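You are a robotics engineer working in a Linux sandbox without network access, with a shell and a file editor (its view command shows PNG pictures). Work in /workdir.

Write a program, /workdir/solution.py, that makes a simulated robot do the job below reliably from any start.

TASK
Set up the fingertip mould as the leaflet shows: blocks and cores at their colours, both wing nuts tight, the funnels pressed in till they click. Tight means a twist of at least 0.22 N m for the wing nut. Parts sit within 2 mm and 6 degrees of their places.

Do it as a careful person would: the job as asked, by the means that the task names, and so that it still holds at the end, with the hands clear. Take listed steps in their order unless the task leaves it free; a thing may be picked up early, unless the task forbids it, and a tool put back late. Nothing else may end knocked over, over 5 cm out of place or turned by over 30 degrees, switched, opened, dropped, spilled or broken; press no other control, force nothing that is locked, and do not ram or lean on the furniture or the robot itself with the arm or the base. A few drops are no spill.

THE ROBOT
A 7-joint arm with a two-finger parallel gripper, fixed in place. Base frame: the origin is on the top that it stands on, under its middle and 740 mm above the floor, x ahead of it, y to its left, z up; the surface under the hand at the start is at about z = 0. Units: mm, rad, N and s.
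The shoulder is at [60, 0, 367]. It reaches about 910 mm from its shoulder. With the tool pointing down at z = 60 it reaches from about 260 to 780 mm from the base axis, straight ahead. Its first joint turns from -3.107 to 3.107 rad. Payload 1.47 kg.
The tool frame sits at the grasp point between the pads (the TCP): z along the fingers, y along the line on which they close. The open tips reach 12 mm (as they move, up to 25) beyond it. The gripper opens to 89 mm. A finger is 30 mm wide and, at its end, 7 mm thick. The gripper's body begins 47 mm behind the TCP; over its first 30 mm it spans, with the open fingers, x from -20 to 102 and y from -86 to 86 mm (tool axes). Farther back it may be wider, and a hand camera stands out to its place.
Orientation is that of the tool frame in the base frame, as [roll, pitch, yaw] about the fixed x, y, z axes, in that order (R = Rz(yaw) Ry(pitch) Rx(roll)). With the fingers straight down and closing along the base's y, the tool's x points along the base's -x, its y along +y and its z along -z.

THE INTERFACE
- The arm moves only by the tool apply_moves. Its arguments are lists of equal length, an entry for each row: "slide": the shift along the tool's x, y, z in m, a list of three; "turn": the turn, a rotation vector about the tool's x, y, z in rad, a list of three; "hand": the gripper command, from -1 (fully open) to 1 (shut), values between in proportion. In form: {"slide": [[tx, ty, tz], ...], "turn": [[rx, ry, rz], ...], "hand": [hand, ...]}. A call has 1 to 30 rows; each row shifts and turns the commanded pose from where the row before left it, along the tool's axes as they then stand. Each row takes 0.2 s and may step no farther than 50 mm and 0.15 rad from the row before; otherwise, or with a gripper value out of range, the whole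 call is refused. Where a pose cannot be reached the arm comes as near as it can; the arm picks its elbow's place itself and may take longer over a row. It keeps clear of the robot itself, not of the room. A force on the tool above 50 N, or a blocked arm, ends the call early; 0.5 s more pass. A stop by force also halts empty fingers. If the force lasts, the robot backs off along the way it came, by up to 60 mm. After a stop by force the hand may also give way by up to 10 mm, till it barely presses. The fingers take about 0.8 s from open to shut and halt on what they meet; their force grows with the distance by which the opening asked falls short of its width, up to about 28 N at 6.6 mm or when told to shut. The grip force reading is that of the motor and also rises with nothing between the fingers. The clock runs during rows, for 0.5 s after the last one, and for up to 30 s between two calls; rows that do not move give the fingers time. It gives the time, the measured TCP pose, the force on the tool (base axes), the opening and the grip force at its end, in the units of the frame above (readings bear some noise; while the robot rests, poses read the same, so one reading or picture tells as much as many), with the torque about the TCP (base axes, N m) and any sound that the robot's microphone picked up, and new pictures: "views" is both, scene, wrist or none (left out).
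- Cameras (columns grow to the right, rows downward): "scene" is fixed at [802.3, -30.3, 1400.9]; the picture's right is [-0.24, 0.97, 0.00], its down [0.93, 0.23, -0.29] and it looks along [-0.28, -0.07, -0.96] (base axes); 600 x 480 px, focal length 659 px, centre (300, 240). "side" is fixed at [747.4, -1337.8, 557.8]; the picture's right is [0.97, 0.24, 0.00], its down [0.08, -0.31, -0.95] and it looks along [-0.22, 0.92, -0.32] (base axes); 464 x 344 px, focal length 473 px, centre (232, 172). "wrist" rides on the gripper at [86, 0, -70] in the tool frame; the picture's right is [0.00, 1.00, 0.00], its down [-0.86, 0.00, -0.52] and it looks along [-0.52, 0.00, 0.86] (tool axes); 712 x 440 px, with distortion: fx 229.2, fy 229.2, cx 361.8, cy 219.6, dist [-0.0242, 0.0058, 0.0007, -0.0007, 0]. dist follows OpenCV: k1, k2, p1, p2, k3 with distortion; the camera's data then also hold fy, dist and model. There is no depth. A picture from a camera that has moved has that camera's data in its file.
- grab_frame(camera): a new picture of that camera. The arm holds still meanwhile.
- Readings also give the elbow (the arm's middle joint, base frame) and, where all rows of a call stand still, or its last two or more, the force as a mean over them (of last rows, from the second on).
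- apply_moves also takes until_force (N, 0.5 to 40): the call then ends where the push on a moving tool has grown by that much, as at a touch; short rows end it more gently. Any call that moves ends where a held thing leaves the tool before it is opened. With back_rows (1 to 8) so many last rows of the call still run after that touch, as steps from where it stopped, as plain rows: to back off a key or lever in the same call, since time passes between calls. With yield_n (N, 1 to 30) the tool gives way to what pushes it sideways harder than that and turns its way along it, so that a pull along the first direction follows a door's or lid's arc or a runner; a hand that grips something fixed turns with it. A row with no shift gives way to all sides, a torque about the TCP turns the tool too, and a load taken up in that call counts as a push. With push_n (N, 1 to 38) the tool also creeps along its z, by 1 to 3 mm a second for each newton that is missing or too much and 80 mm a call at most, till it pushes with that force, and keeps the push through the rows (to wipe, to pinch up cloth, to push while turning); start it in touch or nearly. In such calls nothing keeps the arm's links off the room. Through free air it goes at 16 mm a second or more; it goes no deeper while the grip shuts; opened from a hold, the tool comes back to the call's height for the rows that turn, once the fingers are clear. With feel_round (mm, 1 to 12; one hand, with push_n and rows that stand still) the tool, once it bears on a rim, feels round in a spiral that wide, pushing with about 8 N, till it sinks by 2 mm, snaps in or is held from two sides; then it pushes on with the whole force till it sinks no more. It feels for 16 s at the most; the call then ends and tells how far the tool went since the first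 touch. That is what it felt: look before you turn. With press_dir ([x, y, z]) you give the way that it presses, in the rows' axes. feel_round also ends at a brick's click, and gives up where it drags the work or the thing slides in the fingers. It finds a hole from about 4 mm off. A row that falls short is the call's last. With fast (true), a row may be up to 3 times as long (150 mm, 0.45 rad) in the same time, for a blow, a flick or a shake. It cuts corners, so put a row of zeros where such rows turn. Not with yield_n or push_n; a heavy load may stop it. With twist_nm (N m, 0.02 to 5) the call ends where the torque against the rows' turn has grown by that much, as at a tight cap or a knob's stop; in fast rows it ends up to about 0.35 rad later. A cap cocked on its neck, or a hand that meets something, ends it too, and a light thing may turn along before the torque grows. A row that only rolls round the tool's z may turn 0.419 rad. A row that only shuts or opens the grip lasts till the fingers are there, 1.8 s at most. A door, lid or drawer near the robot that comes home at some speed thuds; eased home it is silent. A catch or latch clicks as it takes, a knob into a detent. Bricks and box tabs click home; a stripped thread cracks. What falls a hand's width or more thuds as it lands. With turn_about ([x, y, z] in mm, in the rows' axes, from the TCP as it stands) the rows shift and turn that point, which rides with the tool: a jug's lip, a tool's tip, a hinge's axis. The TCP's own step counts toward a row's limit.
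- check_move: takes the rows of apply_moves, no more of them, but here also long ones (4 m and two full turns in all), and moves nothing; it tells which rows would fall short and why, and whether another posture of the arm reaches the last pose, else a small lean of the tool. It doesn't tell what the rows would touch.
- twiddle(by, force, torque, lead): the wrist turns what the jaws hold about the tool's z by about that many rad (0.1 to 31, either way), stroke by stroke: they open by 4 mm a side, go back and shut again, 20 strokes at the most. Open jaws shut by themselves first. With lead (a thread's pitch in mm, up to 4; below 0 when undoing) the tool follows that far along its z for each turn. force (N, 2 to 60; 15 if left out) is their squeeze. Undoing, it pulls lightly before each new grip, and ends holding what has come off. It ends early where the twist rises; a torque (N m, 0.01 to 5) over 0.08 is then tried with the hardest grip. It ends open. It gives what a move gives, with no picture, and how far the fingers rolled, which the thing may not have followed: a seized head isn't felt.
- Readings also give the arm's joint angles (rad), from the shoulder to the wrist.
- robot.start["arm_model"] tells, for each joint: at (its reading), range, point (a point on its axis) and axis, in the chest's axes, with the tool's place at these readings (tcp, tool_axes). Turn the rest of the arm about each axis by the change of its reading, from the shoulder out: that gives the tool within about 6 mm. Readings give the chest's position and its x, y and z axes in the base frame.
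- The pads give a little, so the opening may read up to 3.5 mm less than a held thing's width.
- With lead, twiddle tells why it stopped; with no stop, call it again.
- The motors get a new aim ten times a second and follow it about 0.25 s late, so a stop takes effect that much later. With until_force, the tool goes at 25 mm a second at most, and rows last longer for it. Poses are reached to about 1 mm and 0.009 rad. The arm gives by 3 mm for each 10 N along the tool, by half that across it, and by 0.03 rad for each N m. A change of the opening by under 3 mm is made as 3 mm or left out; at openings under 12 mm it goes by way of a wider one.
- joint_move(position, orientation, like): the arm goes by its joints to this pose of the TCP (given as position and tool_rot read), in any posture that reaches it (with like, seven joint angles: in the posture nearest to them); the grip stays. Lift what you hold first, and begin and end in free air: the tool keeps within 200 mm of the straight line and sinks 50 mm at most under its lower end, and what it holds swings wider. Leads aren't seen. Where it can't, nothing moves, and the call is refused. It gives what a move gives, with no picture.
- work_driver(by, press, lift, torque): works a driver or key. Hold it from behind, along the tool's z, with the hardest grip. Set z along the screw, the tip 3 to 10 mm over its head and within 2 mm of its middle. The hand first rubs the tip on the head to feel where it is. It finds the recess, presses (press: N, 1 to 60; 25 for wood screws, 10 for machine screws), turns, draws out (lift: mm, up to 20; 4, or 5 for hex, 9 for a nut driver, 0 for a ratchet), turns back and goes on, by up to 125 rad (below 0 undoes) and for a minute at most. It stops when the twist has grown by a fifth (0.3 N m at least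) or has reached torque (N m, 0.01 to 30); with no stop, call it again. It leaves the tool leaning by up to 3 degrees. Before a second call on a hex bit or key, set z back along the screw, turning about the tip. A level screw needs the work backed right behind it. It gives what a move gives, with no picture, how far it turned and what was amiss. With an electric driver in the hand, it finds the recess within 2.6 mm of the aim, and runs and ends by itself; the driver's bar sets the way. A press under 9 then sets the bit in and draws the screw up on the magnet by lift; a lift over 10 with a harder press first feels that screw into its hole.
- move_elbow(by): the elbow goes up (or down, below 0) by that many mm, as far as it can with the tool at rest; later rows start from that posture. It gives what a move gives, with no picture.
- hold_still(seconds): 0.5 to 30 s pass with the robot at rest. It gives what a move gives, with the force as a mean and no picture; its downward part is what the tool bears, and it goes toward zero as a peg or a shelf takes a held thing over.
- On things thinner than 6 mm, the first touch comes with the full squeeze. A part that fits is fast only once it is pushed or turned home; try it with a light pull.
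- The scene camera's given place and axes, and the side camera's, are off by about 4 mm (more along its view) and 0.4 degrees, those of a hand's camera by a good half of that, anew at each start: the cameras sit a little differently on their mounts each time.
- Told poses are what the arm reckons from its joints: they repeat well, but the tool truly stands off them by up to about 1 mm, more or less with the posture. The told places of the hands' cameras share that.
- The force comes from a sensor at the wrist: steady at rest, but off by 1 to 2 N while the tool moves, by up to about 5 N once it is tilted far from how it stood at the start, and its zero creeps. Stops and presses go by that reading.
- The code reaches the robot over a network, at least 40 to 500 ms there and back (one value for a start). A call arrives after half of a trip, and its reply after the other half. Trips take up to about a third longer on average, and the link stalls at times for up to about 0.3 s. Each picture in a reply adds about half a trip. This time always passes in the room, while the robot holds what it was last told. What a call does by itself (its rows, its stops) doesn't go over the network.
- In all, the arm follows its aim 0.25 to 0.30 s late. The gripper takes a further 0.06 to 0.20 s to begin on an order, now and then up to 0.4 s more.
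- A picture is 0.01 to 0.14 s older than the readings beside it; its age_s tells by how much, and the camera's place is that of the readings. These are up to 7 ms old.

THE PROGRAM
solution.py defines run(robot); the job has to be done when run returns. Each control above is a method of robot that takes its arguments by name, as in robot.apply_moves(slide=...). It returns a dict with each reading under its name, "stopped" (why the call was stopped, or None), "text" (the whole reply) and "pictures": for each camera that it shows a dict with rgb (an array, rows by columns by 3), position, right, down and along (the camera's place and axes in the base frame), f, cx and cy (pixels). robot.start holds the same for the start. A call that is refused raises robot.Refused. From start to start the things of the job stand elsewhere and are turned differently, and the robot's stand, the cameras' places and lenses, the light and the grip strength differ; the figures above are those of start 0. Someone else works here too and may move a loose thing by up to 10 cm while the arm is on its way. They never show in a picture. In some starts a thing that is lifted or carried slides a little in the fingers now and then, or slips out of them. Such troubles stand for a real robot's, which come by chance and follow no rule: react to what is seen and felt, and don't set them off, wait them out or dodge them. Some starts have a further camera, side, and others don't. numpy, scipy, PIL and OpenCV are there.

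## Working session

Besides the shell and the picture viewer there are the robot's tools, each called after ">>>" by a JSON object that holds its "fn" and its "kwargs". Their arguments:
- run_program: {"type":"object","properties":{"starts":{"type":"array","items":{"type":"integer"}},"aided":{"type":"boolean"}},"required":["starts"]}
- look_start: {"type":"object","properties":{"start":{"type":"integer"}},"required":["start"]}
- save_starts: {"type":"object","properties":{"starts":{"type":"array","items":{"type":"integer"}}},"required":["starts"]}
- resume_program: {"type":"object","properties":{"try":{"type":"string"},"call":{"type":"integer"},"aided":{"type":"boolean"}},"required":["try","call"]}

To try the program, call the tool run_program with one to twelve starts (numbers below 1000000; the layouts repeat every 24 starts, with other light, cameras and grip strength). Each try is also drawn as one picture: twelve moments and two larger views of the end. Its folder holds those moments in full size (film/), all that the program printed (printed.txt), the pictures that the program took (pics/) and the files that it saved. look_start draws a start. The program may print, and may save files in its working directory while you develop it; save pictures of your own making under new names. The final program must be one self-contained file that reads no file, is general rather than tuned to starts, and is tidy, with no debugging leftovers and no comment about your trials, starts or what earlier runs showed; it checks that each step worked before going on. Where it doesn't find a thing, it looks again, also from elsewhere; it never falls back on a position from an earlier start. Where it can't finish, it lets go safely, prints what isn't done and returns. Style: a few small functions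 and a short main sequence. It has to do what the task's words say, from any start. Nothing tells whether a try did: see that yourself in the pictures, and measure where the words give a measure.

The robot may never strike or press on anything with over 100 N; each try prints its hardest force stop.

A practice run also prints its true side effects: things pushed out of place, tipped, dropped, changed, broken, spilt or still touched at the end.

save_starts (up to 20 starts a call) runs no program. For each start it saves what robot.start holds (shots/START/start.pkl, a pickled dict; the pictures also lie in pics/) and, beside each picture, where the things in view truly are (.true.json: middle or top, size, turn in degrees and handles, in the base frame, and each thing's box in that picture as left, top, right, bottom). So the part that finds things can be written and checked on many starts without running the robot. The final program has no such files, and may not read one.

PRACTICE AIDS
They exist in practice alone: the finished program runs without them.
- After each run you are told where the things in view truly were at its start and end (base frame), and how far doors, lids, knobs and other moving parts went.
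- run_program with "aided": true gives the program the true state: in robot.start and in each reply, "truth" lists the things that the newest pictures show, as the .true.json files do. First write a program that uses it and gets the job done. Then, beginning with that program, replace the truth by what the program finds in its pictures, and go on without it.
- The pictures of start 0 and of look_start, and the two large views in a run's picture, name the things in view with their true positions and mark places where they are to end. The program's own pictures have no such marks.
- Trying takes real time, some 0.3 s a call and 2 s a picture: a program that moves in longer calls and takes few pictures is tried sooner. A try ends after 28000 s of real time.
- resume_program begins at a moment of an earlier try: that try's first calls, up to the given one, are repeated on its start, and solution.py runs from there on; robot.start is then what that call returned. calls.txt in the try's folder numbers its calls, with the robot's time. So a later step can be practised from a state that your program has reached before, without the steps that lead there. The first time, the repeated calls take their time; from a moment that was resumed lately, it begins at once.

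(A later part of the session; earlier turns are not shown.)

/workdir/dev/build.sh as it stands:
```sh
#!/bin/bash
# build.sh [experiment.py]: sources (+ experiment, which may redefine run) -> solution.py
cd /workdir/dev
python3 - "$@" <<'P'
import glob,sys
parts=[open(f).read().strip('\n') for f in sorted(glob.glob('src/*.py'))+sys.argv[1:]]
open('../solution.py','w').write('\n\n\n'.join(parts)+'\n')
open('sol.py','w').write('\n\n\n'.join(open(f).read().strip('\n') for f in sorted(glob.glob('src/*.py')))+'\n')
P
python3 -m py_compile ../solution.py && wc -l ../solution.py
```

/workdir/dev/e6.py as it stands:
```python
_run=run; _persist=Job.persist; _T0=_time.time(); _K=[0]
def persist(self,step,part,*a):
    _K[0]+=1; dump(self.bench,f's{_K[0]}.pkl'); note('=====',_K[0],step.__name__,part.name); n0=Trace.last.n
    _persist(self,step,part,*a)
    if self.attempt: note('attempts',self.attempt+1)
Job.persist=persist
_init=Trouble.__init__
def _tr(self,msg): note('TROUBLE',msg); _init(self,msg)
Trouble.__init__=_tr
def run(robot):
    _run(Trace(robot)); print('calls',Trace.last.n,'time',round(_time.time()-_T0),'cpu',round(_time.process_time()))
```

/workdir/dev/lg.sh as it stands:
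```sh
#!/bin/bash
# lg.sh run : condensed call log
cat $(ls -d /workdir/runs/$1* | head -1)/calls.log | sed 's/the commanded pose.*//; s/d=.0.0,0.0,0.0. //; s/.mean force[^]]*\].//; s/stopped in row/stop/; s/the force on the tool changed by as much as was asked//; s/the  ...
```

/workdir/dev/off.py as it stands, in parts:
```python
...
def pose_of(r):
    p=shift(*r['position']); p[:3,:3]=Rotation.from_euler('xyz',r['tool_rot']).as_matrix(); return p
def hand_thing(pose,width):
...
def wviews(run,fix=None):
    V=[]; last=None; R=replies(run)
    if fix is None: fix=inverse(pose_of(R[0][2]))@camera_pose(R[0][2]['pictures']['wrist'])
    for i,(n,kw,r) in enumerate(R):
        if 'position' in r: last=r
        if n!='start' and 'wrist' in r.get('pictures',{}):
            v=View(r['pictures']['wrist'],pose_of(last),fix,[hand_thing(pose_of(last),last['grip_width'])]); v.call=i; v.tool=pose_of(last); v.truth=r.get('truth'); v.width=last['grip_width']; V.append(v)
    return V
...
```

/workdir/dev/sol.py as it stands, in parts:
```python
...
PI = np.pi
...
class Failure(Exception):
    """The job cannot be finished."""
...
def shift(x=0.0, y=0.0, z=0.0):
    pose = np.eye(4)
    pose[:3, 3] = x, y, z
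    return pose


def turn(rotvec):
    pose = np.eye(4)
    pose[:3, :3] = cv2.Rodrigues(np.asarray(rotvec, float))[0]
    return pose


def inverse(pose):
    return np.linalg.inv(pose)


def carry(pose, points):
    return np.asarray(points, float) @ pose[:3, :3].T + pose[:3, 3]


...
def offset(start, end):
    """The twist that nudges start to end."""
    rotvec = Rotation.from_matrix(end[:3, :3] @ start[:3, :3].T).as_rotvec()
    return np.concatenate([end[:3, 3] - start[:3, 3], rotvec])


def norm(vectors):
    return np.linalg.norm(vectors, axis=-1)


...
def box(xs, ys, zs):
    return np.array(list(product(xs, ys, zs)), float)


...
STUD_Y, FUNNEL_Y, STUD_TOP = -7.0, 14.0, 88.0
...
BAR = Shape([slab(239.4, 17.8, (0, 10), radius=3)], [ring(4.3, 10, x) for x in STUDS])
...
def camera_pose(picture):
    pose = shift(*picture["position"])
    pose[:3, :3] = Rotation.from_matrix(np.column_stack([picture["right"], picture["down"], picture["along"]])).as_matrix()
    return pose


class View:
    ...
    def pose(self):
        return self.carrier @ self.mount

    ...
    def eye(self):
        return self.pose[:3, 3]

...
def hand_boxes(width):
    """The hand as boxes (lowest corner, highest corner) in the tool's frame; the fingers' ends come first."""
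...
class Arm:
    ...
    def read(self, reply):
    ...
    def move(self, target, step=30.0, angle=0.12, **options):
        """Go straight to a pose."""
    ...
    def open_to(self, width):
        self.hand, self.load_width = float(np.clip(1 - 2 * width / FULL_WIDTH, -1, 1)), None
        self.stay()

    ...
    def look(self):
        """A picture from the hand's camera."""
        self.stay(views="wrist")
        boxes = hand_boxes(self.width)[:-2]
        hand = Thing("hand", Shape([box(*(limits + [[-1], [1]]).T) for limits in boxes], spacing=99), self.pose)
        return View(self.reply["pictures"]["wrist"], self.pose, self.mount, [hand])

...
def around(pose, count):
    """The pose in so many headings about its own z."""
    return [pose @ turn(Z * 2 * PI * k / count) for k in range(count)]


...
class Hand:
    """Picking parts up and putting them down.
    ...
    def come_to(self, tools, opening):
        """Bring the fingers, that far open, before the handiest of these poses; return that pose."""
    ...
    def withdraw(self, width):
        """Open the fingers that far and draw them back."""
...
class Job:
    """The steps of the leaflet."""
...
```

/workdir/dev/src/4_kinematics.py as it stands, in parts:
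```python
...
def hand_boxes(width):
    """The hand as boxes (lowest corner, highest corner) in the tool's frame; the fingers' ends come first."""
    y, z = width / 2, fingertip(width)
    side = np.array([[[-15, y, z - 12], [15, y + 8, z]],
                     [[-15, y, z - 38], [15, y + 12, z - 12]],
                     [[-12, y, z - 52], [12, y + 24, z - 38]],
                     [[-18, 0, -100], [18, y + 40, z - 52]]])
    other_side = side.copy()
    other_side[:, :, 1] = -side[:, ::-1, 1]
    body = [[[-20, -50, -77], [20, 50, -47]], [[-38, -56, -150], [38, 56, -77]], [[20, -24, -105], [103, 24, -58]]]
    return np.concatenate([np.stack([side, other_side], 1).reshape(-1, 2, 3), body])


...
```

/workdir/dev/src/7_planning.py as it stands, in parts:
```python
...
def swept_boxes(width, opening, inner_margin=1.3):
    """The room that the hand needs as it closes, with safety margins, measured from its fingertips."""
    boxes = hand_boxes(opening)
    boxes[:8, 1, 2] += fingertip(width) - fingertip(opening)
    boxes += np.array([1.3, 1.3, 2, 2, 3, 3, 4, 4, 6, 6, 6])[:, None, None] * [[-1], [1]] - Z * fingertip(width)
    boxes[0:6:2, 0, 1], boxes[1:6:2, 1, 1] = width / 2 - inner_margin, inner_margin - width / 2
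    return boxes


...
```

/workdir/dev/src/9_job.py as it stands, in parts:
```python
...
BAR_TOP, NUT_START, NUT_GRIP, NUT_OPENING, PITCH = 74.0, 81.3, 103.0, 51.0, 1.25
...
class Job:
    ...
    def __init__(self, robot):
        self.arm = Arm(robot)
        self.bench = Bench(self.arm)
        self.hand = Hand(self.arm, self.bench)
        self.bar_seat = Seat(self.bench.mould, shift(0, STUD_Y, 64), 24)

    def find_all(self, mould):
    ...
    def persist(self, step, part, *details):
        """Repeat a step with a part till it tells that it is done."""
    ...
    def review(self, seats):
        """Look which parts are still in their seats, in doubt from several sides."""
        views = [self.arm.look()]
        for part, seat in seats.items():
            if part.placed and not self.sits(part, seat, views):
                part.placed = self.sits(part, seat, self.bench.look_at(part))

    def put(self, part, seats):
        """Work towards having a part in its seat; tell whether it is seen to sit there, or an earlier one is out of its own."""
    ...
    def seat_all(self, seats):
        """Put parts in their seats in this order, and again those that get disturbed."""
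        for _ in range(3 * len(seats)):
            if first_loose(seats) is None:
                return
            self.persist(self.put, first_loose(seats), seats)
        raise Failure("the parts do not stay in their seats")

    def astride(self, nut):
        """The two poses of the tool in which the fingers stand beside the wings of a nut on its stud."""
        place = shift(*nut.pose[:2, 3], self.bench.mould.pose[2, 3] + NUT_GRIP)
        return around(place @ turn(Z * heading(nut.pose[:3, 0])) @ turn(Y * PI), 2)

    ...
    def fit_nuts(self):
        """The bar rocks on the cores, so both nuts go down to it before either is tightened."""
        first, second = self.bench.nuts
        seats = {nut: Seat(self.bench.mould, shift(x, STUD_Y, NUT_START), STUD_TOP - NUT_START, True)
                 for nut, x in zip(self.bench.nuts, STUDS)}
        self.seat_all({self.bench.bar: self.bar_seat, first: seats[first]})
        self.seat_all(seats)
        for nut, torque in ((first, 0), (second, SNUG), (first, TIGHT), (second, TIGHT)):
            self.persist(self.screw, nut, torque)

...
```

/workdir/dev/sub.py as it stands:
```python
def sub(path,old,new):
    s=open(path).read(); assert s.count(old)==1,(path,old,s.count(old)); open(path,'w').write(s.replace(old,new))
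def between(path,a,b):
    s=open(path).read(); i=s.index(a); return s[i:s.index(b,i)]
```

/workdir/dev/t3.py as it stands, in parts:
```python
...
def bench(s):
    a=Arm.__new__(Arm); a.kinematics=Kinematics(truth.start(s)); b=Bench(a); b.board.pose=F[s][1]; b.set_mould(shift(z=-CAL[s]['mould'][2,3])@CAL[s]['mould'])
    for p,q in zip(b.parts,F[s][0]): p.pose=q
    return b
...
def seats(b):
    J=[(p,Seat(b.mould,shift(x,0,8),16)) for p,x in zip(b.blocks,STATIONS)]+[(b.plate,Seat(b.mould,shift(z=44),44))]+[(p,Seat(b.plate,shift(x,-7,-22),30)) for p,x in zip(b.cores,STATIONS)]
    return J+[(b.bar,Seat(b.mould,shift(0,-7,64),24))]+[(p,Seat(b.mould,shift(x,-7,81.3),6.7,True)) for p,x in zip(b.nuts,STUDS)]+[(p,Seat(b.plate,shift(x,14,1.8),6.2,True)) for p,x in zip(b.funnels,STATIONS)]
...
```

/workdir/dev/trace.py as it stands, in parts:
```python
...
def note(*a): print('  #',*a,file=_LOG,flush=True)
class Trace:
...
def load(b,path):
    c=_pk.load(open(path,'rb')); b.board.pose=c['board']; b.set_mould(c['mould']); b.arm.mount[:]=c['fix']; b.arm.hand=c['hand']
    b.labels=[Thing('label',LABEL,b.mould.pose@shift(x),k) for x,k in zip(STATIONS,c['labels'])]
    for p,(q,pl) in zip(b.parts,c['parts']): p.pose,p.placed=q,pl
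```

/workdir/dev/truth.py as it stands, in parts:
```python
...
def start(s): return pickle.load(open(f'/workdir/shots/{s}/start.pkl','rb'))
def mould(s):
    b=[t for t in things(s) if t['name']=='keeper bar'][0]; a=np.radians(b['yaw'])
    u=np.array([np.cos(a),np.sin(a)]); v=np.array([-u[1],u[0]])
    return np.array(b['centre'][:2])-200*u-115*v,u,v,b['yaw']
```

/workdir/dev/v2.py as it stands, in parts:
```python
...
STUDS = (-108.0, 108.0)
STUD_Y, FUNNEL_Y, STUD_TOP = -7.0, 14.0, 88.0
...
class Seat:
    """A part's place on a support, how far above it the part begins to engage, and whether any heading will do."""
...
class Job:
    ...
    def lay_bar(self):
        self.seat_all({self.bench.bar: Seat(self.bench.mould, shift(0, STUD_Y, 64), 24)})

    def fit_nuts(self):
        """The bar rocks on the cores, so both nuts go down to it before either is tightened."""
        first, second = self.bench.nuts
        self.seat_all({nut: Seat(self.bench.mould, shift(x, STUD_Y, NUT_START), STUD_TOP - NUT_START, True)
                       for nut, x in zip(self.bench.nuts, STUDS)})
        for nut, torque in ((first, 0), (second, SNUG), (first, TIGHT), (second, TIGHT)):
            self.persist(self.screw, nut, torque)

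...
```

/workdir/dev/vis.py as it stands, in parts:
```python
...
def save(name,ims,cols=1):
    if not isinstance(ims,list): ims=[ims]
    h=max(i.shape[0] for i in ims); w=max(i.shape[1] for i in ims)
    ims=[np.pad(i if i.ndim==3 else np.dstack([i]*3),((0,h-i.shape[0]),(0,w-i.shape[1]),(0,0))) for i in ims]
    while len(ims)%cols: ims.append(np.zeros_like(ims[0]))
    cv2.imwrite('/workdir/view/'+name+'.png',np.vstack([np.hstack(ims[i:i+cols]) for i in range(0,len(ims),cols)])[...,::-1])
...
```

```bash
cd /workdir/dev; ./lg.sh 055_start106 | awk '/===== 3/{p=1} p' | grep -v "^[0-9]* joint" | head -75
```

```text
  # ===== 3 put yellow block
56 n=1 h=-0.35 -> [833.5,-248.1,133.7] [-0.2,-0.5,0.2] [0.07,-0.02,0.03] 59.9 []
58 n=1 h=-0.35 -> [775.3,-259.7,110.8] [-0.1,-0.6,-0.2] [0.09,-0.03,0.04] 59.9 []
59 n=1 h=-0.35 -> [775.3,-259.7,110.8] [-0.1,-0.5,-0.2] [0.07,-0.03,0.03] 59.9 []
  # locate yellow block (([ 852.8 , -258.93,   18.65]), 0)
  # fit yellow block 0.95 [ 0.18 -0.2  -1.27] [-0.52 -0.24 -0.09]
  # fit yellow block 0.72 [-0.18  0.2   0.  ] [0.   0.   0.09]
  # fit yellow block 0.9 [-0.03 -0.14 -1.18] [-0.45 -0.29 -0.12]
  # fit yellow block 0.88 [-0.04  0.07  0.  ] [0.   0.   0.04]
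  # plan yellow block 4 cost 4.6 w50 open66.0 rel60.0 lean 45,45 tcp[ 3.95  0.   37.09] 0.6s
60 n=1 h=-0.48 -> [775.3,-259.7,110.8] [0,-0.5,-0.2] [0.07,-0.02,0.03] 66.1 []
63 n=1 h=-0.48 -> [820.6,-225.3,79.2] [-0.3,-0.5,0.1] [0.06,-0.03,0.06] 66.1 []
  # fit yellow block 0.95 [0.03 0.33 0.41] [-0.17 -0.05 -0.1 ]
64 n=1 d=[-0.2,-0.3,19.8] h=-0.48 -> [830.1,-235.4,64.8] [-0.6,-0.8,0.2] [0.1,-0.05,0.1] 66.1 
65 until_force=6 n=5 d=[0,0,40] h=-0.48 -> [850,-255.5,37.1] [-0.2,-0.7,0] [0.07,-0.03,0.06] 66.1 
66 n=1 h=1.0 -> [850.1,-255.3,37] [0,-0.5,0.3] [0.07,0.01,0.04] 50.1 []
67 n=1 h=1.0 -> [850.1,-255.3,37] [-0.1,-0.4,0.4] [0.07,0.02,0.03] 50.1 []
  # fit yellow block 0.94 [ 0.02 -0.1  -2.08] [-0.02 -0.42 -0.01]
68 until_force=20 n=5 d=[31.8,0,-31.8] h=1.0 -> [849.9,-255,81.9] [-0.4,-0.6,-0.5] [0.07,-0.04,0.07] 50.1 
75 n=1 h=1.0 -> [476.7,-137.6,76.5] [-0.7,0,-1] [0.02,-0.05,-0.05] 50.1 []
  # fit yellow block 0.94 [-0.08 -0.02  0.02] [-0.  0.  0.]
  # fit mould 0.69 [-0.02  0.32 -0.52] [-0.01 -0.02  0.05]
76 until_force=10 n=2 d=[-5.8,0.2,6.2] h=1.0 -> [477.4,-136.8,68.4] [-0.6,0.3,-0.9] [-0.02,-0.04,-0.02] 50.1 
77 until_force=9.0 n=1 d=[-3.5,0,3.5] h=1.0 -> [477,-137.5,64.7] [-3.9,1.8,6.7] [-0.51,-0.69,-0.14] 50.1 ["stop 1: ; 
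78 n=1 d=[8.5,0,-8.5] h=1.0 -> [476.8,-137.2,76.2] [-0.5,-0.1,-1.2] [0.05,-0.02,-0.05] 50.1 
82 n=1 h=1.0 -> [476.8,-137,76.1] [-0.6,0,-1] [0.02,-0.04,-0.04] 50.1 []
  # fit yellow block 0.94 [ 0.   -0.    0.02] [-0. -0.  0.]
  # fit mould 0.7 [ 0.05 -0.03 -0.42] [-0.   -0.02  0.09]
83 until_force=10 n=2 d=[-6,0,5.9] h=1.0 -> [477.7,-137.7,68.2] [-0.7,0,-0.7] [-0.01,-0.07,-0.05] 50.1 
84 until_force=9.0 n=1 d=[-3.5,0,3.5] h=1.0 -> [477.8,-137.5,65.3] [-3.1,1.1,2.4] [-0.24,-0.37,-0.12] 50.1 ["stop 1: ; 
85 n=1 d=[8.5,0,-8.5] h=1.0 -> [476.8,-137.1,77.2] [-0.4,-0.3,-1.1] [0.06,-0.01,-0.05] 50.1 
86 until_force=20 n=5 d=[31.8,0,-31.8] h=1.0 -> [476.6,-137.3,121.8] [-0.4,0.1,-0.9] [0,-0.03,-0.02] 50.1 
93 n=1 h=1.0 -> [850.2,-255.3,82.9] [-0.4,-0.4,-0.4] [0.06,-0.04,0.06] 50.1 []
  # fit yellow block 0.93 [0.01 0.   0.01] [ 0. -0.  0.]
94 until_force=8.0 n=7 d=[-28.3,0,28.3] h=1.0 -> [849.9,-255.4,43.7] [-0.6,-0.7,-0.5] [0.09,-0.06,0.1] 50.1 
95 until_force=4.0 n=6 d=[-6,0,6] h=1.0 -> [850.1,-256.1,35.8] [-0.5,-0.8,0.8] [0.05,-0.01,0.08] 50.1 
96 n=1 h=-0.35 -> [849.9,-256,34.6] [-0.3,-1,-0.1] [0.1,-0.05,0.09] 60.5 []
97 n=4 d=[0,0,-60] h=-0.35 -> [820.6,-225.6,76.4] [-0.6,-0.4,0.2] [0.05,-0.07,0.08] 60.5 
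98 n=1 h=-0.35 -> [820.6,-225.7,76.4] [-0.7,-0.3,0.1] [0.04,-0.07,0.07] 60.5 []
  # fit red block 0.0 [0. 0. 0.] [0. 0. 0.]
102 n=1 h=-0.35 -> [536.5,-188,135.3] [-0.3,0.3,-0.5] [-0.02,-0.02,0] 60.5 []
104 n=1 h=-0.35 -> [516.6,-154.1,135.1] [-0.6,-0.2,0.1] [0.04,-0.09,0.04] 60.5 []
106 n=1 h=-0.35 -> [477.2,-245.1,112.4] [0,-0.6,-0.1] [0.08,-0.02,0.02] 60.5 []
  # fit red block 0.98 [-0.04  0.27 -0.83] [-0.01  0.22  0.04]
  # fit red block 0.97 [-0.02  0.   -0.01] [ 0.01  0.07 -0.  ]
  # fit red block 0.97 [-0.02 -0.   -0.09] [-0.03  0.05  0.  ]
108 n=1 h=-0.35 -> [833.8,-248.1,133.2] [-0.2,-0.4,0] [0.06,-0.04,0.03] 60.5 []
110 n=1 h=-0.35 -> [774.6,-259.7,110.8] [0.3,-0.5,-0.2] [0.08,0.02,0.03] 60.5 []
112 n=1 h=-0.35 -> [774.6,-259.7,110.8] [0.2,-0.6,-0.3] [0.09,0,0.03] 60.5 []
  # locate yellow block (([ 853.3 , -259.04,   18.65]), 0)
  # fit yellow block 0.99 [ 0.38 -0.04 -1.24] [-0.21 -0.62 -0.04]
  # fit yellow block 0.79 [-0.38  0.04  0.  ] [0.   0.   0.04]
  # fit yellow block 0.98 [ 0.2  -0.01 -1.13] [-0.14 -0.73 -0.  ]
  # fit yellow block 0.98 [-0.08  0.02  0.  ] [ 0.   -0.   -0.03]
  # plan yellow block 4 cost 6.8 w50 open66.0 rel60.0 lean 45,45 tcp[ 3.95  0.   37.09] 0.7s
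113 n=1 h=-0.48 -> [774.5,-259.7,110.7] [0.2,-0.5,-0.2] [0.08,0,0.03] 66.4 []
116 n=1 h=-0.48 -> [821.1,-225.8,79.6] [-0.3,-0.5,0.2] [0.07,-0.03,0.07] 66.4 []
  # fit yellow block 0.97 [-0.08  0.08  0.46] [-0.05  0.16 -0.16]
117 n=1 d=[-0.1,-0.1,19.9] h=-0.48 -> [830.7,-236.4,64.8] [-0.2,-1,-0.3] [0.09,-0.03,0.08] 66.4 
118 until_force=6 n=5 d=[0,0,40] h=-0.48 -> [850.7,-255.3,37.4] [-0.3,-0.7,0.3] [0.1,-0.02,0.08] 66.4 
119 n=1 h=1.0 -> [850.5,-256,37.6] [-0.3,-0.5,0.4] [0.09,-0.05,0.09] 50.1 []
120 n=1 h=1.0 -> [850.5,-256.1,37.6] [-0.4,-0.8,0.6] [0.09,-0.04,0.08] 50.1 []
  # fit yellow block 0.96 [-0.04 -0.03 -1.05] [-0.02 -0.84 -0.22]
121 until_force=20 n=5 d=[31.8,0,-31.8] h=1.0 -> [850.2,-255.7,82.3] [-0.7,-0.6,-0.8] [0.05,-0.09,0.1] 50.1 
128 n=1 h=1.0 -> [476.8,-137.8,77.8] [-0.5,0,-1] [0.02,-0.03,-0.03] 50.1 []
  # fit yellow block 0.92 [-0.05 -0.03  0.06] [-0. -0. -0.]
  # fit mould 0.7 [-0.08  0.07 -0.54] [ 0.   -0.01  0.11]
129 until_force=10 n=2 d=[-6,0,6.1] h=1.0 -> [476.9,-137.5,69.4] [-0.5,0.2,-1.2] [0.02,-0.01,-0.02] 50.1 
130 until_force=9.0 n=1 d=[-3.5,0,3.5] h=1.0 -> [476.9,-137.2,64.6] [-2.2,0.8,0.7] [-0.15,-0.26,-0.09] 50.1 
131 until_force=5.0 n=9 d=[-8.5,0,8.5] h=1.0 -> [477,-137.3,64.6] [-0.5,-0.1,-1.5] [0.06,-0.02,-0.05] 50.1 ["stop 1: ; 
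132 n=1 d=[8.5,0,-8.5] h=1.0 -> [476.1,-136.8,76.3] [-0.5,0.1,-0.7] [-0.01,-0.06,-0.03] 50.1 
136 n=1 h=1.0 -> [476.4,-137.2,77.3] [-0.6,0,-1.1] [0.02,-0.04,-0.04] 50.1 []
  # fit yellow block 0.93 [-0.    0.    0.05] [ 0. -0. -0.]
  # fit mould 0.7 [ 0.05  0.02 -0.19] [-0.   -0.02  0.07]
137 until_force=10 n=2 d=[-5.8,0.1,5.8] h=1.0 -> [476.8,-137.4,69.9] [-0.4,0.1,-0.9] [0.01,-0.03,-0.02] 50.1 
```

```bash
cd /workdir/dev
cat > t24.py <<'E'
"hand model over side pictures of starts"
from off import *
import json,pickle
ims=[]
for f in sorted(glob.glob('../shots/*/start.pkl'),key=lambda f:int(f.split('/')[-2])):
    s=pickle.load(open(f,'rb'))
    if 'side' not in s['pictures']: continue
    p=s['pictures']['side']; T=shift(*s['position']); T[:3,:3]=Rotation.from_euler('xyz',s['tool_rot']).as_matrix()
    c=camera_pose(p); eye=carry(inverse(T),c[:3,3])
    pr=lambda q:(lambda l:l[...,:2]/l[...,2:]*p['f']+[p['cx'],p['cy']])(carry(inverse(c)@T,np.array(q,float)))
    u=pr([[0,0,-90]])[0]; S=5.5*norm(eye)/1200*473/p['f']
    if not (30<u[0]<p['rgb'].shape[1]-30 and 20<u[1]<p['rgb'].shape[0]-20): continue
    im=cv2.warpAffine(p['rgb'],np.array([[S,0,230-S*u[0]],[0,S,260-S*u[1]]]),(460,520),flags=cv2.INTER_CUBIC); im=(255*(im/255.)**.6).astype(np.uint8).copy()
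    for lo,hi in hand_boxes(89)[-3:]:
        q=pr([[lo[0],0,lo[2]],[hi[0],0,lo[2]],[hi[0],0,hi[2]],[lo[0],0,hi[2]]]); cv2.polylines(im,[np.round((q-u)*S+[230,260]).astype(np.int32)],True,(0,255,0),1)
    q=pr([[-53,0,-89],[0,0,0]])
    for k in q: cv2.circle(im,tuple(np.round((k-u)*S+[230,260]).astype(int)),3,(255,0,0),-1)
    cv2.putText(im,f"{f.split('/')[-2]} {eye.round()}",(2,12),0,.45,(0,0,255),1); ims.append((abs(eye[0]/eye[1]),im))
print(len(ims)); vis.save('a',[i for _,i in sorted(ims,key=lambda t:t[0])[:3]],3)
E
python t24.py
```

```text
15
```

View /workdir/view/a.png

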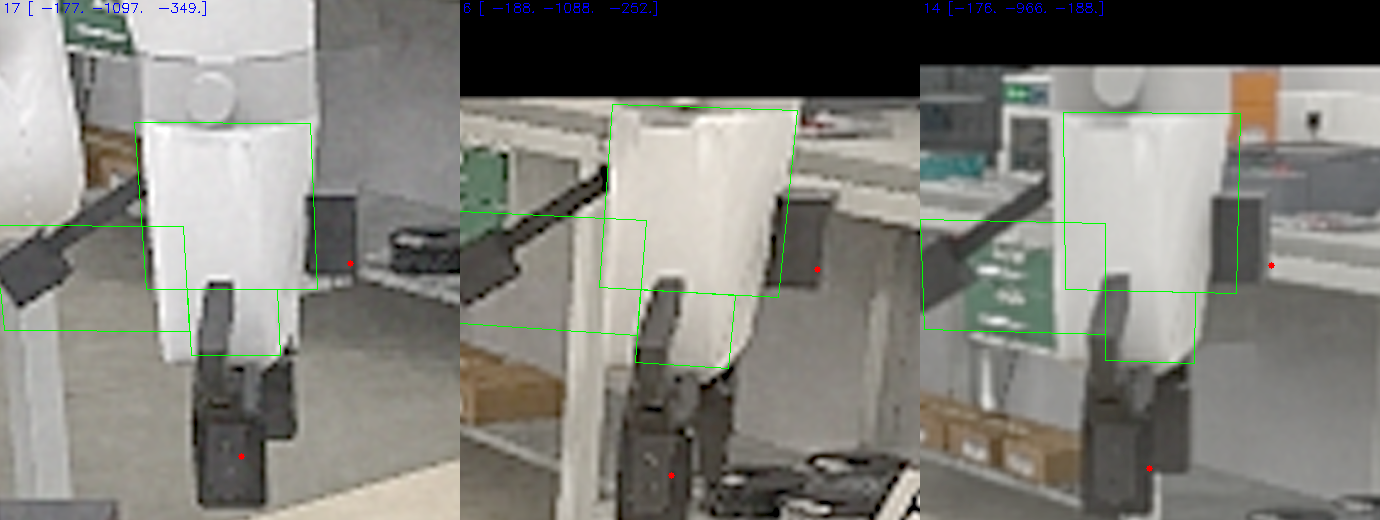

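```bash
cd /workdir/dev; cat > t24.py <<'E'
"hand model over side/scene pictures of starts"
from off import *
import json,pickle
ims=[]; B=box((-55,-30),(-14,14),(-119,-84))
for f in sorted(glob.glob('../shots/*/start.pkl'),key=lambda f:int(f.split('/')[-2])):
  s=pickle.load(open(f,'rb'))
  for cam in ('side','scene'):
    if cam not in s['pictures']: continue
    p=s['pictures'][cam]; T=shift(*s['position']); T[:3,:3]=Rotation.from_euler('xyz',s['tool_rot']).as_matrix()
    c=camera_pose(p); eye=carry(inverse(T),c[:3,3])
    pr=lambda q:(lambda l:l[...,:2]/l[...,2:]*p['f']+[p['cx'],p['cy']])(carry(inverse(c)@T,np.array(q,float)))
    u=pr([[-20,0,-80]])[0]; S=4*norm(eye)/1200*473/p['f']
    if not (30<u[0]<p['rgb'].shape[1]-30 and 20<u[1]<p['rgb'].shape[0]-20): continue
    im=cv2.warpAffine(p['rgb'],np.array([[S,0,170-S*u[0]],[0,S,170-S*u[1]]]),(340,340),flags=cv2.INTER_CUBIC); im=(255*(im/255.)**.6).astype(np.uint8).copy()
    for k in pr(B): cv2.circle(im,tuple(np.round((k-u)*S+170).astype(int)),1,(255,0,0),-1)
    for k in pr(box((-15,15),(-52,52),[12])): cv2.circle(im,tuple(np.round((k-u)*S+170).astype(int)),1,(0,255,0),-1)
    cv2.putText(im,f"{f.split('/')[-2]} {eye.round()}",(2,12),0,.45,(0,0,255),1); ims.append((eye[0]/norm(eye),im))
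print(len(ims)); vis.save('a',[i for _,i in sorted(ims,key=lambda t:t[0])[:8]],4)
E
python t24.py; grep -n "hand_boxes\|swept_boxes" src/*.py
```

```text
38
src/4_kinematics.py:110:def hand_boxes(width):
src/4_kinematics.py:180:        bodies = [(tool, hand_boxes(width))] + ([(tool @ self.load.pose, self.load.shape.boxes)] if self.load else [])
src/5_arm.py:107:        boxes = hand_boxes(self.width)[:-2]
src/7_planning.py:82:def swept_boxes(width, opening, inner_margin=1.3):
src/7_planning.py:84:    boxes = hand_boxes(opening)
src/7_planning.py:108:        free = free_depths(points, frame, swept_boxes(width, width + 2 * margin), floor) & (cost < costs)
src/7_planning.py:135:            costs[~free_depths(part.shape.cloud, frame, swept_boxes(pinch.width, pinch.width + 16, -0.5))] = np.inf
```

View /workdir/view/a.png

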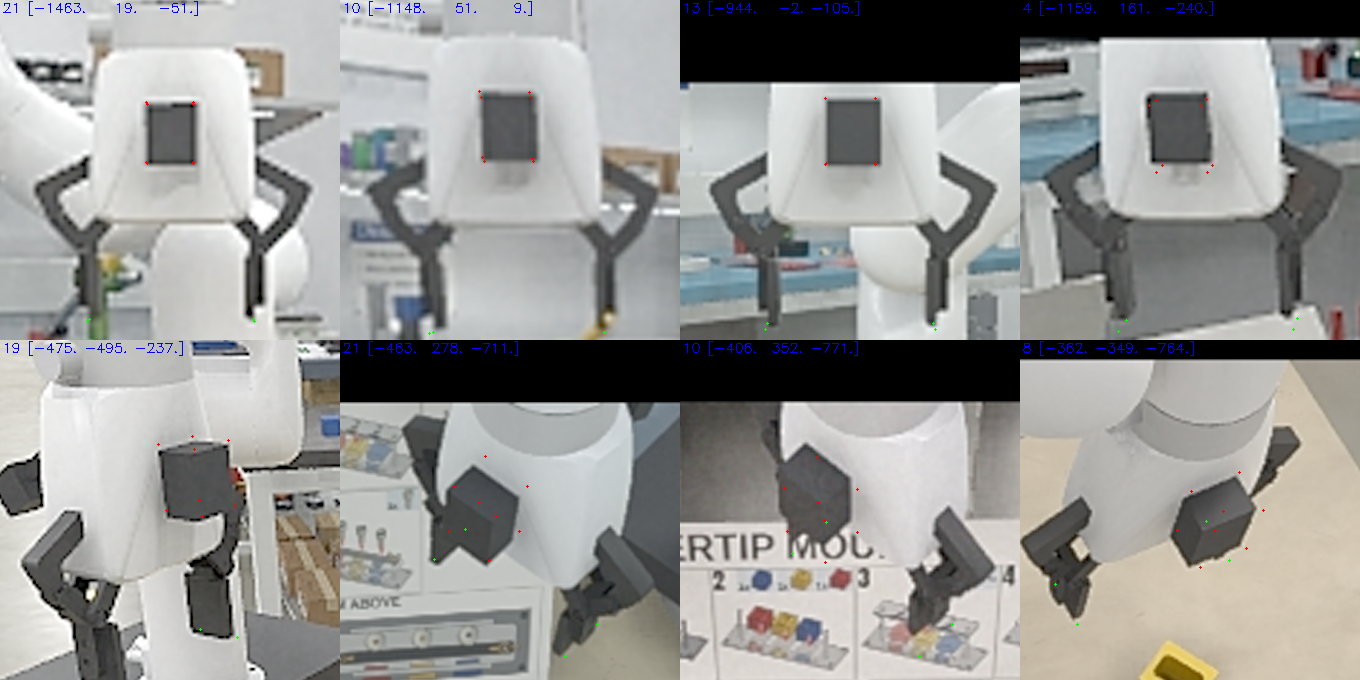

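```bash
cd /workdir/dev; head -c 2500 t3.py; echo ------; head -c 1800 t17.py
```

```text
"kinematic dry run of the whole job"
from off import *
import time, sol
from multiprocessing import Pool
cv2.setNumThreads(1)
F=pickle.load(open('found.pkl','rb')); CAL=pickle.load(open('cals.pkl','rb'))
def bench(s):
    a=Arm.__new__(Arm); a.kinematics=Kinematics(truth.start(s)); b=Bench(a); b.board.pose=F[s][1]; b.set_mould(shift(z=-CAL[s]['mould'][2,3])@CAL[s]['mould'])
    for p,q in zip(b.parts,F[s][0]): p.pose=q
    return b
def ang(t): return np.degrees(np.arccos(-t[2,2]))*(1 if t[2,0]>0 else -1)
def seats(b):
    J=[(p,Seat(b.mould,shift(x,0,8),16)) for p,x in zip(b.blocks,STATIONS)]+[(b.plate,Seat(b.mould,shift(z=44),44))]+[(p,Seat(b.plate,shift(x,-7,-22),30)) for p,x in zip(b.cores,STATIONS)]
    return J+[(b.bar,Seat(b.mould,shift(0,-7,64),24))]+[(p,Seat(b.mould,shift(x,-7,81.3),6.7,True)) for p,x in zip(b.nuts,STUDS)]+[(p,Seat(b.plate,shift(x,14,1.8),6.2,True)) for p,x in zip(b.funnels,STATIONS)]
def settle(p,pose):
    p.pose=pose
    if p.kind is NUT_KIND and pose[2,2]>.8: p.pose=shift(*pose[:2,3])@turn(Z*heading(pose[:3,0]))
    p.pose=shift(z=-p.cloud[:,2].min())@p.pose; level_roll(p)
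def one(s):
    b=bench(s); h=Hand(b.arm,b); out=f'{s}:'; t0=time.time()
    for p,seat in seats(b):
        if p.pose is None: continue
        o=''; worst=0
        for k in range(6):
            level_roll(p); goals=seat.goals(p); pl=h.choose(p,goals,limit=9+2*k)
            if pl is None:
                worst=99
                for other in b.neighbours(p,45):
                    if other.shape.radius<100 and h.choose(p,[],other) and h.choose(other,[]): o+=' aside:'+other.name; settle(other,h.choose(other,[]).goal.pose); break
                else:
                    path=plan_drag(p,b.space(p))
                    if path is None: o+=' FAIL'; break
                    o+=' drag'; p.pose=shift(*(path[1]-path[2])[:2,3])@p.pose
                continue
            direct=pl.goal in goals; worst=max(worst,pl.cost,0 if direct else 5)
            o+=f' {"" if direct else "s"}{pl.cost:.1f}({ang(p.pose@pl.grasp):.0f},{ang(pl.goal.pose@pl.grasp):.0f})'
            if direct: break
            settle(p,pl.goal.pose)
        else: o+=' LOOP'
        if worst>=5: out+=f' |{p.kind.name.split()[-1][:2]}'+o
        p.pose=seat.support.pose@seat.place; p.placed=True
    print(out,round(time.time()-t0),flush=True)
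if __name__=='__main__': Pool(2).map(one,[int(a) for a in sys.argv[1:]] or range(24),1)
------
"planner from every rest attitude"
from t3 import *
def fall(p,pose):
    rest=max(p.kind.rests,key=lambda r:r[2,:3]@pose[2,:3]-(1 if p.kind is FUNNEL_KIND and 20<np.degrees(np.arccos(r[2,2]))<160 and abs(np.degrees(np.arccos(r[2,2]))-81)>5 else 0))
    if p.kind is NUT_KIND and -.9<pose[2,2]<-.6: rest=resting(NUT,(118,0,1,0))[0]
    if p.kind is BAR_KIND and abs(pose[2,2])>0.5: rest=p.kind.rests[60]
    p.pose=pose; level_roll(p); up=p.pose[:3,:3]@rest[2,:3]; ax=np.cross(up,Z); m=p.middle
    p.pose=shift(*m)@turn(unit(ax)*np.arccos(np.clip(up[2],-1,1)))@shift(*-m)@p.pose; p.pose=shift(z=-p.cloud[:,2].min())@p.pose
def case(a):
    s,i,att,roll,yaw=a
    b=bench(s); h=Hand(b.arm,b); J=seats(b)
    for p,seat in J[:i]: p.pose=seat.support.pose@seat.place; p.placed=True
    p,seat=J[i]; p.pose=None
    for q,_ in J[i+1:]: q.pose=None
    spots=carry(b.mould.pose,box(np.arange(-400,401,20),np.arange(-250,-79,20),[0]))*[1,1,0]
    c,_=crowding(p,spots,b.space()); p.pose=shift(*spots[c.argmin()])@turn(Z*yaw)@resting(p.shape,(*att,1,0),roll=roll)[0]; o=''
    for k in range(6):
        level_roll(p); goals=seat.goals(p); pl=h.choose(p,goals,limit=9+2*k)
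        if pl is None: o+=' NONE'; break
        direct=pl.goal in goals
        o+=f' {"" if direct else "s"}{pl.cost:.1f}({ang(p.pose@pl.grasp):.0f},{ang(pl.goal.pose@pl.grasp):.0f},w{pl.width})'+('' if direct else f'>{np.degrees(np.arccos(np.clip(pl.goal.pose[2,2],-1,1))):.0f}')
        if direct: break
        fall(p,pl.goal.pose)
    else: o+=' LOOP'
    print(s,p.name,att,round(roll,1),yaw,o,flush=True)
A={0:[(90,0),(0,90),(180,0)],3:[(0,0)],4:[(0,0),(180,0),(80,0),(0,75)],7:[(0,0),(90,0)],8:[(0,0),(90,0),(118,0),(180,0)],10:[(81,0),(0,0),(180,0)]}
if __name__=='__main__':
    which=[int(a) for a in sys.argv[1:]] or A
 
```

```bash
cd /workdir/dev; ./build.sh >/dev/null; (time timeout 280 python t3.py | sort -n > dry_old.txt) 2>&1 | grep real
python - <<'E'
from sub import *
sub('src/4_kinematics.py','''    body = [[[-20, -50, -77], [20, 50, -47]], [[-38, -56, -150], [38, 56, -77]], [[20, -24, -105], [103, 24, -58]]]
    return np.concatenate([np.stack([side, other_side], 1).reshape(-1, 2, 3), body])''','''    body = [[[-20, -50, -77], [20, 50, -47]], [[-38, -56, -150], [38, 56, -77]], [[-56, -15, -120], [-38, 15, -84]]]
    camera = [[[20, -24, -105], [103, 24, -58]], [[38, -12, -130], [68, 12, -105]]]
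    return np.concatenate([np.stack([side, other_side], 1).reshape(-1, 2, 3), body, camera])''')
sub('src/5_arm.py','hand_boxes(self.width)[:-2]','hand_boxes(self.width)[:9]')
sub('src/7_planning.py','[1.3, 1.3, 2, 2, 3, 3, 4, 4, 6, 6, 6]','[1.3, 1.3, 2, 2, 3, 3, 4, 4, 6, 6, 4, 6, 4]')
E
./build.sh >/dev/null; timeout 280 python t3.py | sort -n > dry_new.txt; wc -l dry_*.txt; diff <(sed 's/ [0-9]*$//' dry_old.txt) <(sed 's/ [0-9]*$//' dry_new.txt) | grep '^[<>]' | cut -c1-220; grep -c "FAIL\|LOOP" dry_*.txt
```

```text
real	4m40.014s
  16 dry_new.txt
  16 dry_old.txt
  32 total
< 7: |bl 6.5(-8,-8) |nu 5.2(30,-60) |fu s2.1(-2,-1) 2.4(-21,60) |fu 7.1(-32,53)
< 8: |bl 5.2(-8,-8) |nu 5.7(38,-52) |fu 8.2(25,-60)
> 7: |bl 6.5(-8,-8) |nu s5.8(22,-36) 0.4(-0,-0) |fu s2.1(-2,-1) 2.4(-21,60) |fu 7.1(-32,53)
> 8: |bl 5.2(-8,-8) |nu 5.9(30,-60) |fu s2.7(-2,-1) 3.2(-28,53)
< 10:
> 10: |bl s3.3(45,45) 1.5(-0,-0)
dry_new.txt:0
dry_old.txt:0/workdir/dev/t3.py:11: RuntimeWarning: invalid value encountered in arccos
  def ang(t): return np.degrees(np.arccos(-t[2,2]))*(1 if t[2,0]>0 else -1)
```

```bash
cd /workdir/dev; timeout 500 python t3.py 16 17 18 19 20 21 22 23 2>/dev/null | sort -n | cut -c1-200
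cat > e11.py <<'E'
def _stop(self): raise Failure('experiment ends')
Job.fit_funnels=_stop
_sf=Hand.set_fingers; _dr=Hand.drag; _N=[0]
def set_fingers(self,w):
    p=self.arm.aim; _sf(self,w)
    if norm(offset(p,self.arm.aim))>2: note('BACKED',offset(p,self.arm.aim)[:3]); print('backed',Trace.last.n)
Hand.set_fingers=set_fingers
_lb=Job.lay_bar
def lay_bar(self):
    _lb(self); b,a,h=self.bench,self.arm,self.hand
    top=b.mould.pose@shift(-108+0,STUD_Y,90)@turn(Y*PI); note('LIFT THE BAR END')
    tool=h.come_to(around(top,2),40); a.move(tool,step=10,until_force=10); a.open_to(0)
    a.move(shift(z=26)@a.aim,step=3,until_force=15); a.move(shift(*b.mould.pose[:3,1]*2.5)@a.aim,step=1,until_force=5); a.move(shift(z=-3)@a.aim,step=1,until_force=3); h.withdraw(40); a.look()
    print([ (t['name'],t.get('middle')) for t in a.reply['truth'] if 'bar' in t['name']])
Job.lay_bar=lay_bar
E
./build.sh trace.py e6.py e11.py; python - <<'E'
import json,glob
print(open(glob.glob('/workdir/shots/0/pics/*wrist.true.json')[0]).read()[:300])
E
```

```text
16: |nu drag s3.8(9,-8) 4.8(-30,60) |fu drag s1.6(-17,-17) 2.6(-28,52) 79
17: |nu s4.4(0,58) 0.4(-0,-0) |nu 5.1(30,-60) |fu s0.8(-2,-1) 2.4(-21,60) |fu s1.0(-9,-9) 2.4(-21,60) |fu 8.2(59,-45) 25
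18: |bl 5.2(15,15) |nu 5.1(-30,60) |fu 7.6(25,-60) 20
19: |bl 6.0(-7,-7) |fu s0.7(-1,-1) 2.4(-21,60) |fu 6.4(44,-37) 25
20: |nu s3.3(-0,-0) 4.9(-30,60) |nu 5.4(-30,60) |fu 7.7(25,-60) |fu s2.0(-3,-24) 3.1(-28,52) 49
21: |fu s2.4(-24,-24) 2.4(-21,60) 23
22: |nu s5.8(22,-36) 0.4(-0,-0) |nu 5.2(30,-60) 37
23: |fu s0.8(-2,-1) 2.4(-21,60) |fu s3.5(-16,22) 2.4(-21,60) 28
1920 ../solution.py
{"time_s": 0.0, "things": [{"name": "cavity block", "centre": [256.0, -9.0, 18.0], "size": [44.0, 50.0, 36.0], "yaw": -48.0, "tilt": 0, "foot_top_z": [0.0, 36.0], "box": [455, -6, 517, 35]}, {"name": "finger core", "centre": [341.0, 89.0, 21.0], "size": [30.0, 18.0, 42.0], "yaw": 79.0, "tilt": 0, "f
```

```bash
cd /workdir/dev; sed -i "s/t.get('middle')/t['centre'],t['tilt']/" e11.py; ./build.sh trace.py e6.py e11.py
```

```text
1920 ../solution.py
```

>>> {"fn": "run_program", "kwargs": {"starts": [112], "aided": true}}

```text
start 112: the program ran to its end; ended at 1392 s after 719 calls; force stops 0; side effects: none; picture: runs/056_start112/film.png
truly, at the start (base frame, mm): cavity block middle [266.0, 34.0, 18.0], turned -169.0 degrees; finger core middle [436.0, 86.0, 21.0], turned -31.0 degrees; cavity block middle [192.0, 102.0, 18.0], turned -59.0 degrees; finger core middle [285.0, 182.0, 25.0], turned -45.0 degrees; cavity block middle [334.0, -69.0, 18.0], turned 111.0 degrees; finger core middle [392.0, 68.0, 25.0], turned 50.0 degrees; core plate middle [456.0, 145.0, 16.0], turned -45.0 degrees; keeper bar middle [739.0, -138.0, 17.0], turned -45.0 degrees; wing nut middle [615.0, -195.0, 8.0], turned 108.0 degrees; wing nut middle [503.0, -253.0, 9.0], turned 43.0 degrees; pouring funnel middle [687.0, -174.0, 11.0], turned -109.0 degrees; pouring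 funnel middle [725.0, -258.0, 36.0], turned -45.0 degrees; pouring funnel middle [773.0, -272.0, 11.0], turned -163.0 degrees
truly, at the end (base frame, mm): cavity block middle [473.0, -36.0, 26.0], turned -45.0 degrees; finger core middle [469.0, -40.0, 43.0], turned -46.0 degrees; cavity block middle [516.0, -78.0, 26.0], turned -45.0 degrees; finger core middle [511.0, -83.0, 43.0], turned 134.0 degrees; cavity block middle [558.0, -120.0, 26.0], turned 135.0 degrees; finger core middle [553.0, -125.0, 43.0], turned -44.0 degrees; core plate middle [516.0, -78.0, 48.0], turned -45.0 degrees; keeper bar middle [509.0, -87.0, 91.0], turned -42.0 degrees; wing nut middle [615.0, -195.0, 8.0], turned 108.0 degrees; wing nut middle [435.0, -6.0, 92.0], turned -166.0 degrees; pouring funnel middle [687.0, -174.0, 11.0], turned -109.0 degrees; pouring funnel middle [725.0, -258.0, 36.0], turned -45.0 degrees; pouring funnel middle [773.0, -272.0, 11.0], turned -163.0 degrees; leaflet middle [713.0, 108.0, 133.0], turned -44.0 degrees
[('keeper bar', [563.0, -29.0, 5.0], 0)]
keeper bar: it did not go in
keeper bar: the part slipped out of the fingers
keeper bar: it is caught
keeper bar: the part slipped out of the fingers
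keeper bar: it is caught
keeper bar: the part slipped out of the fingers
keeper bar: it is caught
keeper bar: the part slipped out of the fingers
keeper bar: it is caught
keeper bar: the part slipped out of the fingers
keeper bar: it is caught
keeper bar: the part slipped out of the fingers
keeper bar: it did not go in
keeper bar: the part slipped out of the fingers
keeper bar: it is caught
keeper bar: the part slipped out of the fingers
keeper bar: it is caught
keeper bar: the part slipped out of the fingers
keeper bar: it is caught
keeper bar: the part slipped out of the fingers
Stopped: gave up on the keeper bar. Not done: fit nuts,  stop
calls 719 time 1346 cpu 323
```

```bash
cd /workdir/dev; python - <<'E'
from sub import *
f='src/9_job.py'
sub(f,'''        self.seat_all({self.bench.bar: self.bar_seat, first: seats[first]})
''','''        self.persist(self.start_nut, first, seats)
''')
sub(f,'''    def astride(self, nut):
''','''    def start_nut(self, nut, seats):
        """Work towards having the first nut on its stud; if that takes long, see that the bar still lies right."""
        if self.attempt % 4 == 3:
            self.review({self.bench.bar: self.bar_seat})
            self.lay_bar()
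        return self.put(nut, seats)

    def astride(self, nut):
''')
E
grep -n "=====" ../runs/056_start112/calls.log | head -14; grep -n "BACKED" ../runs/056_start112/calls.log; sed -n '372,392p' ../runs/054_start112/calls.txt | tr '\n' ';'; cat e10.py | head -20; grep -l "load(" e*.py
```

```text
1:  # ===== 1 find_all mould
39:  # ===== 2 put red block
90:  # ===== 3 put yellow block
138:  # ===== 4 put blue block
187:  # ===== 5 put core plate
227:  # ===== 6 put red core
276:  # ===== 7 put yellow core
313:  # ===== 8 put blue core
363:  # ===== 9 put keeper bar
416:  # ===== 10 put wing nut
459:  # ===== 11 put keeper bar
372 737.8 s apply_moves;373 739.3 s apply_moves;374 740.6 s joint_move;375 742.7 s joint_move;376 744.7 s joint_move;377 745.6 s apply_moves;378 748.1 s joint_move;379 748.9 s apply_moves;380 752.1 s joint_move;381 753.0 s apply_moves;382 757.3 s apply_moves;383 763.5 s joint_move;384 764.4 s apply_moves;385 765.5 s apply_moves;386 767.8 s apply_moves;387 769.6 s apply_moves;388 770.5 s apply_moves;389 773.1 s apply_moves;390 774.5 s joint_move;391 775.6 s joint_move;392 776.7 s joint_move;_hover=Hand.hover; _dropped=set(); _rng=np.random.default_rng(5)
def hover(self,support=None):
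    if self.part not in _dropped:
        _dropped.add(self.part); goal=self.plan.goal; space=self.space(); arm=self.arm
        _,q=space.posture(place_path(goal.pose@inverse(self.held),goal.depth),arm.joints)
        route=q is not None and space.route(arm.joints,q,arm.width)
        if route:
            k=_rng.integers(len(route))
            for via in route[:k]: arm.swing(via)
            arm.swing(arm.joints+(route[k]-arm.joints)*_rng.uniform(0.05,0.95))
            note('DROP',self.part.name,arm.pose[:3,3]); arm.open_to(arm.width+14); arm.open_to(0)
            raise Trouble('dropped for the test')
    return _hover(self,support)
Hand.hover=hover
e5.py
e9.py
```

```bash
cd /workdir/dev; python - <<'E'
from sub import *
f='src/9_job.py'
sub(f,between(f,'    def start_nut(','    def astride('),'')
sub(f,between(f,'        seats = {nut: Seat(','        for nut, torque in'),'''        self.seat_all({nut: Seat(self.bench.mould, shift(x, STUD_Y, NUT_START), STUD_TOP - NUT_START, True)
                       for nut, x in zip(self.bench.nuts, STUDS)})
''')
sub(f,'{self.bench.bar: self.bar_seat}','{self.bench.bar: Seat(self.bench.mould, shift(0, STUD_Y, 64), 24)}')
sub(f,'''        self.bar_seat = Seat(self.bench.mould, shift(0, STUD_Y, 64), 24)
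''','')
E
cat > e11.py <<'E'
_sf=Hand.set_fingers
def set_fingers(self,w):
    p=self.arm.aim; _sf(self,w)
    if norm(offset(p,self.arm.aim))>2: note('BACKED',offset(p,self.arm.aim)[:3]); print('backed',Trace.last.n,offset(p,self.arm.aim)[:3])
Hand.set_fingers=set_fingers
E
./build.sh; diff v2.py ../solution.py | grep '^[<>]' | cut -c1-170; ./build.sh trace.py e6.py e11.py
```

```text
1837 ../solution.py
<     body = [[[-20, -50, -77], [20, 50, -47]], [[-38, -56, -150], [38, 56, -77]], [[20, -24, -105], [103, 24, -58]]]
<     return np.concatenate([np.stack([side, other_side], 1).reshape(-1, 2, 3), body])
>     body = [[[-20, -50, -77], [20, 50, -47]], [[-38, -56, -150], [38, 56, -77]], [[-56, -15, -120], [-38, 15, -84]]]
>     camera = [[[20, -24, -105], [103, 24, -58]], [[38, -12, -130], [68, 12, -105]]]
>     return np.concatenate([np.stack([side, other_side], 1).reshape(-1, 2, 3), body, camera])
<         boxes = hand_boxes(self.width)[:-2]
>         boxes = hand_boxes(self.width)[:9]
<             if space.room(joints, FULL_WIDTH) > 25 and arm.travel(joints, space):
>             if space.room(joints, FULL_WIDTH) > 25 and space.room(joints, arm.width) > 12 and arm.travel(joints, space):
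<     boxes += np.array([1.3, 1.3, 2, 2, 3, 3, 4, 4, 6, 6, 6])[:, None, None] * [[-1], [1]] - Z * fingertip(width)
>     boxes += np.array([1.3, 1.3, 2, 2, 3, 3, 4, 4, 6, 6, 4, 6, 4])[:, None, None] * [[-1], [1]] - Z * fingertip(width)
>     def set_fingers(self, width):
>         """Open or shut the empty fingers, after drawing them back as far as they need to stay off everything."""
>         arm, space = self.arm, self.space()
> 
>         def cost(back):
>             halfway, there = (shift(*share * back) @ arm.aim for share in (0.5, 1))
>             rooms = [space.hand_room(halfway, arm.width)] + [space.hand_room(there, w) for w in np.linspace(arm.width, width, 5)]
>             return np.maximum(0, 8 - np.array(rooms)).sum() + norm(back) / 30
> 
>         back = min((length * way for length in (0, 15, 30, 50) for way in (Z, -arm.aim[:3, 2])), key=cost)
>         if back.any():
>             arm.move(shift(*back) @ arm.aim, step=10, until_force=8)
>         arm.open_to(width)
> 
<         self.arm.open_to(opening)
>         self.set_fingers(opening)
<         arm.open_to(0)
>         self.set_fingers(0)
> def first_loose(parts):
>     return next((part for part in parts if not part.placed), None)
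> 
> 
<         """Bring the held part through the mouth of its seat and down to its goal."""
>         """Bring the held part through the mouth of its seat and down to its goal; tell whether it went in."""
<                 return
>                 return True
<         raise Trouble("it did not go in")
>         print(f"{hand.part.name}: it did not go in")
>         return False
<         """Work towards having a part in its seat; tell whether it is seen to sit there."""
>         """Work towards having a part in its seat; tell whether it is seen to sit there, or an earlier one is out of its own."""
<             self.thread(seat)
<             self.hand.let_go()
<             part.placed = True
>             if self.thread(seat):
>                 self.hand.let_go()
>                 part.placed = True
>             self.hand.recover()
<         return part.placed
>         return first_loose(seats) is not part
<             loose = [part for part in seats if not part.placed]
<             if not loose:
>             if first_loose(seats) is None:
<             self.persist(self.put, loose[0], seats)
>             self.persist(self.put, first_loose(seats), seats)
1907 ../solution.py
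```

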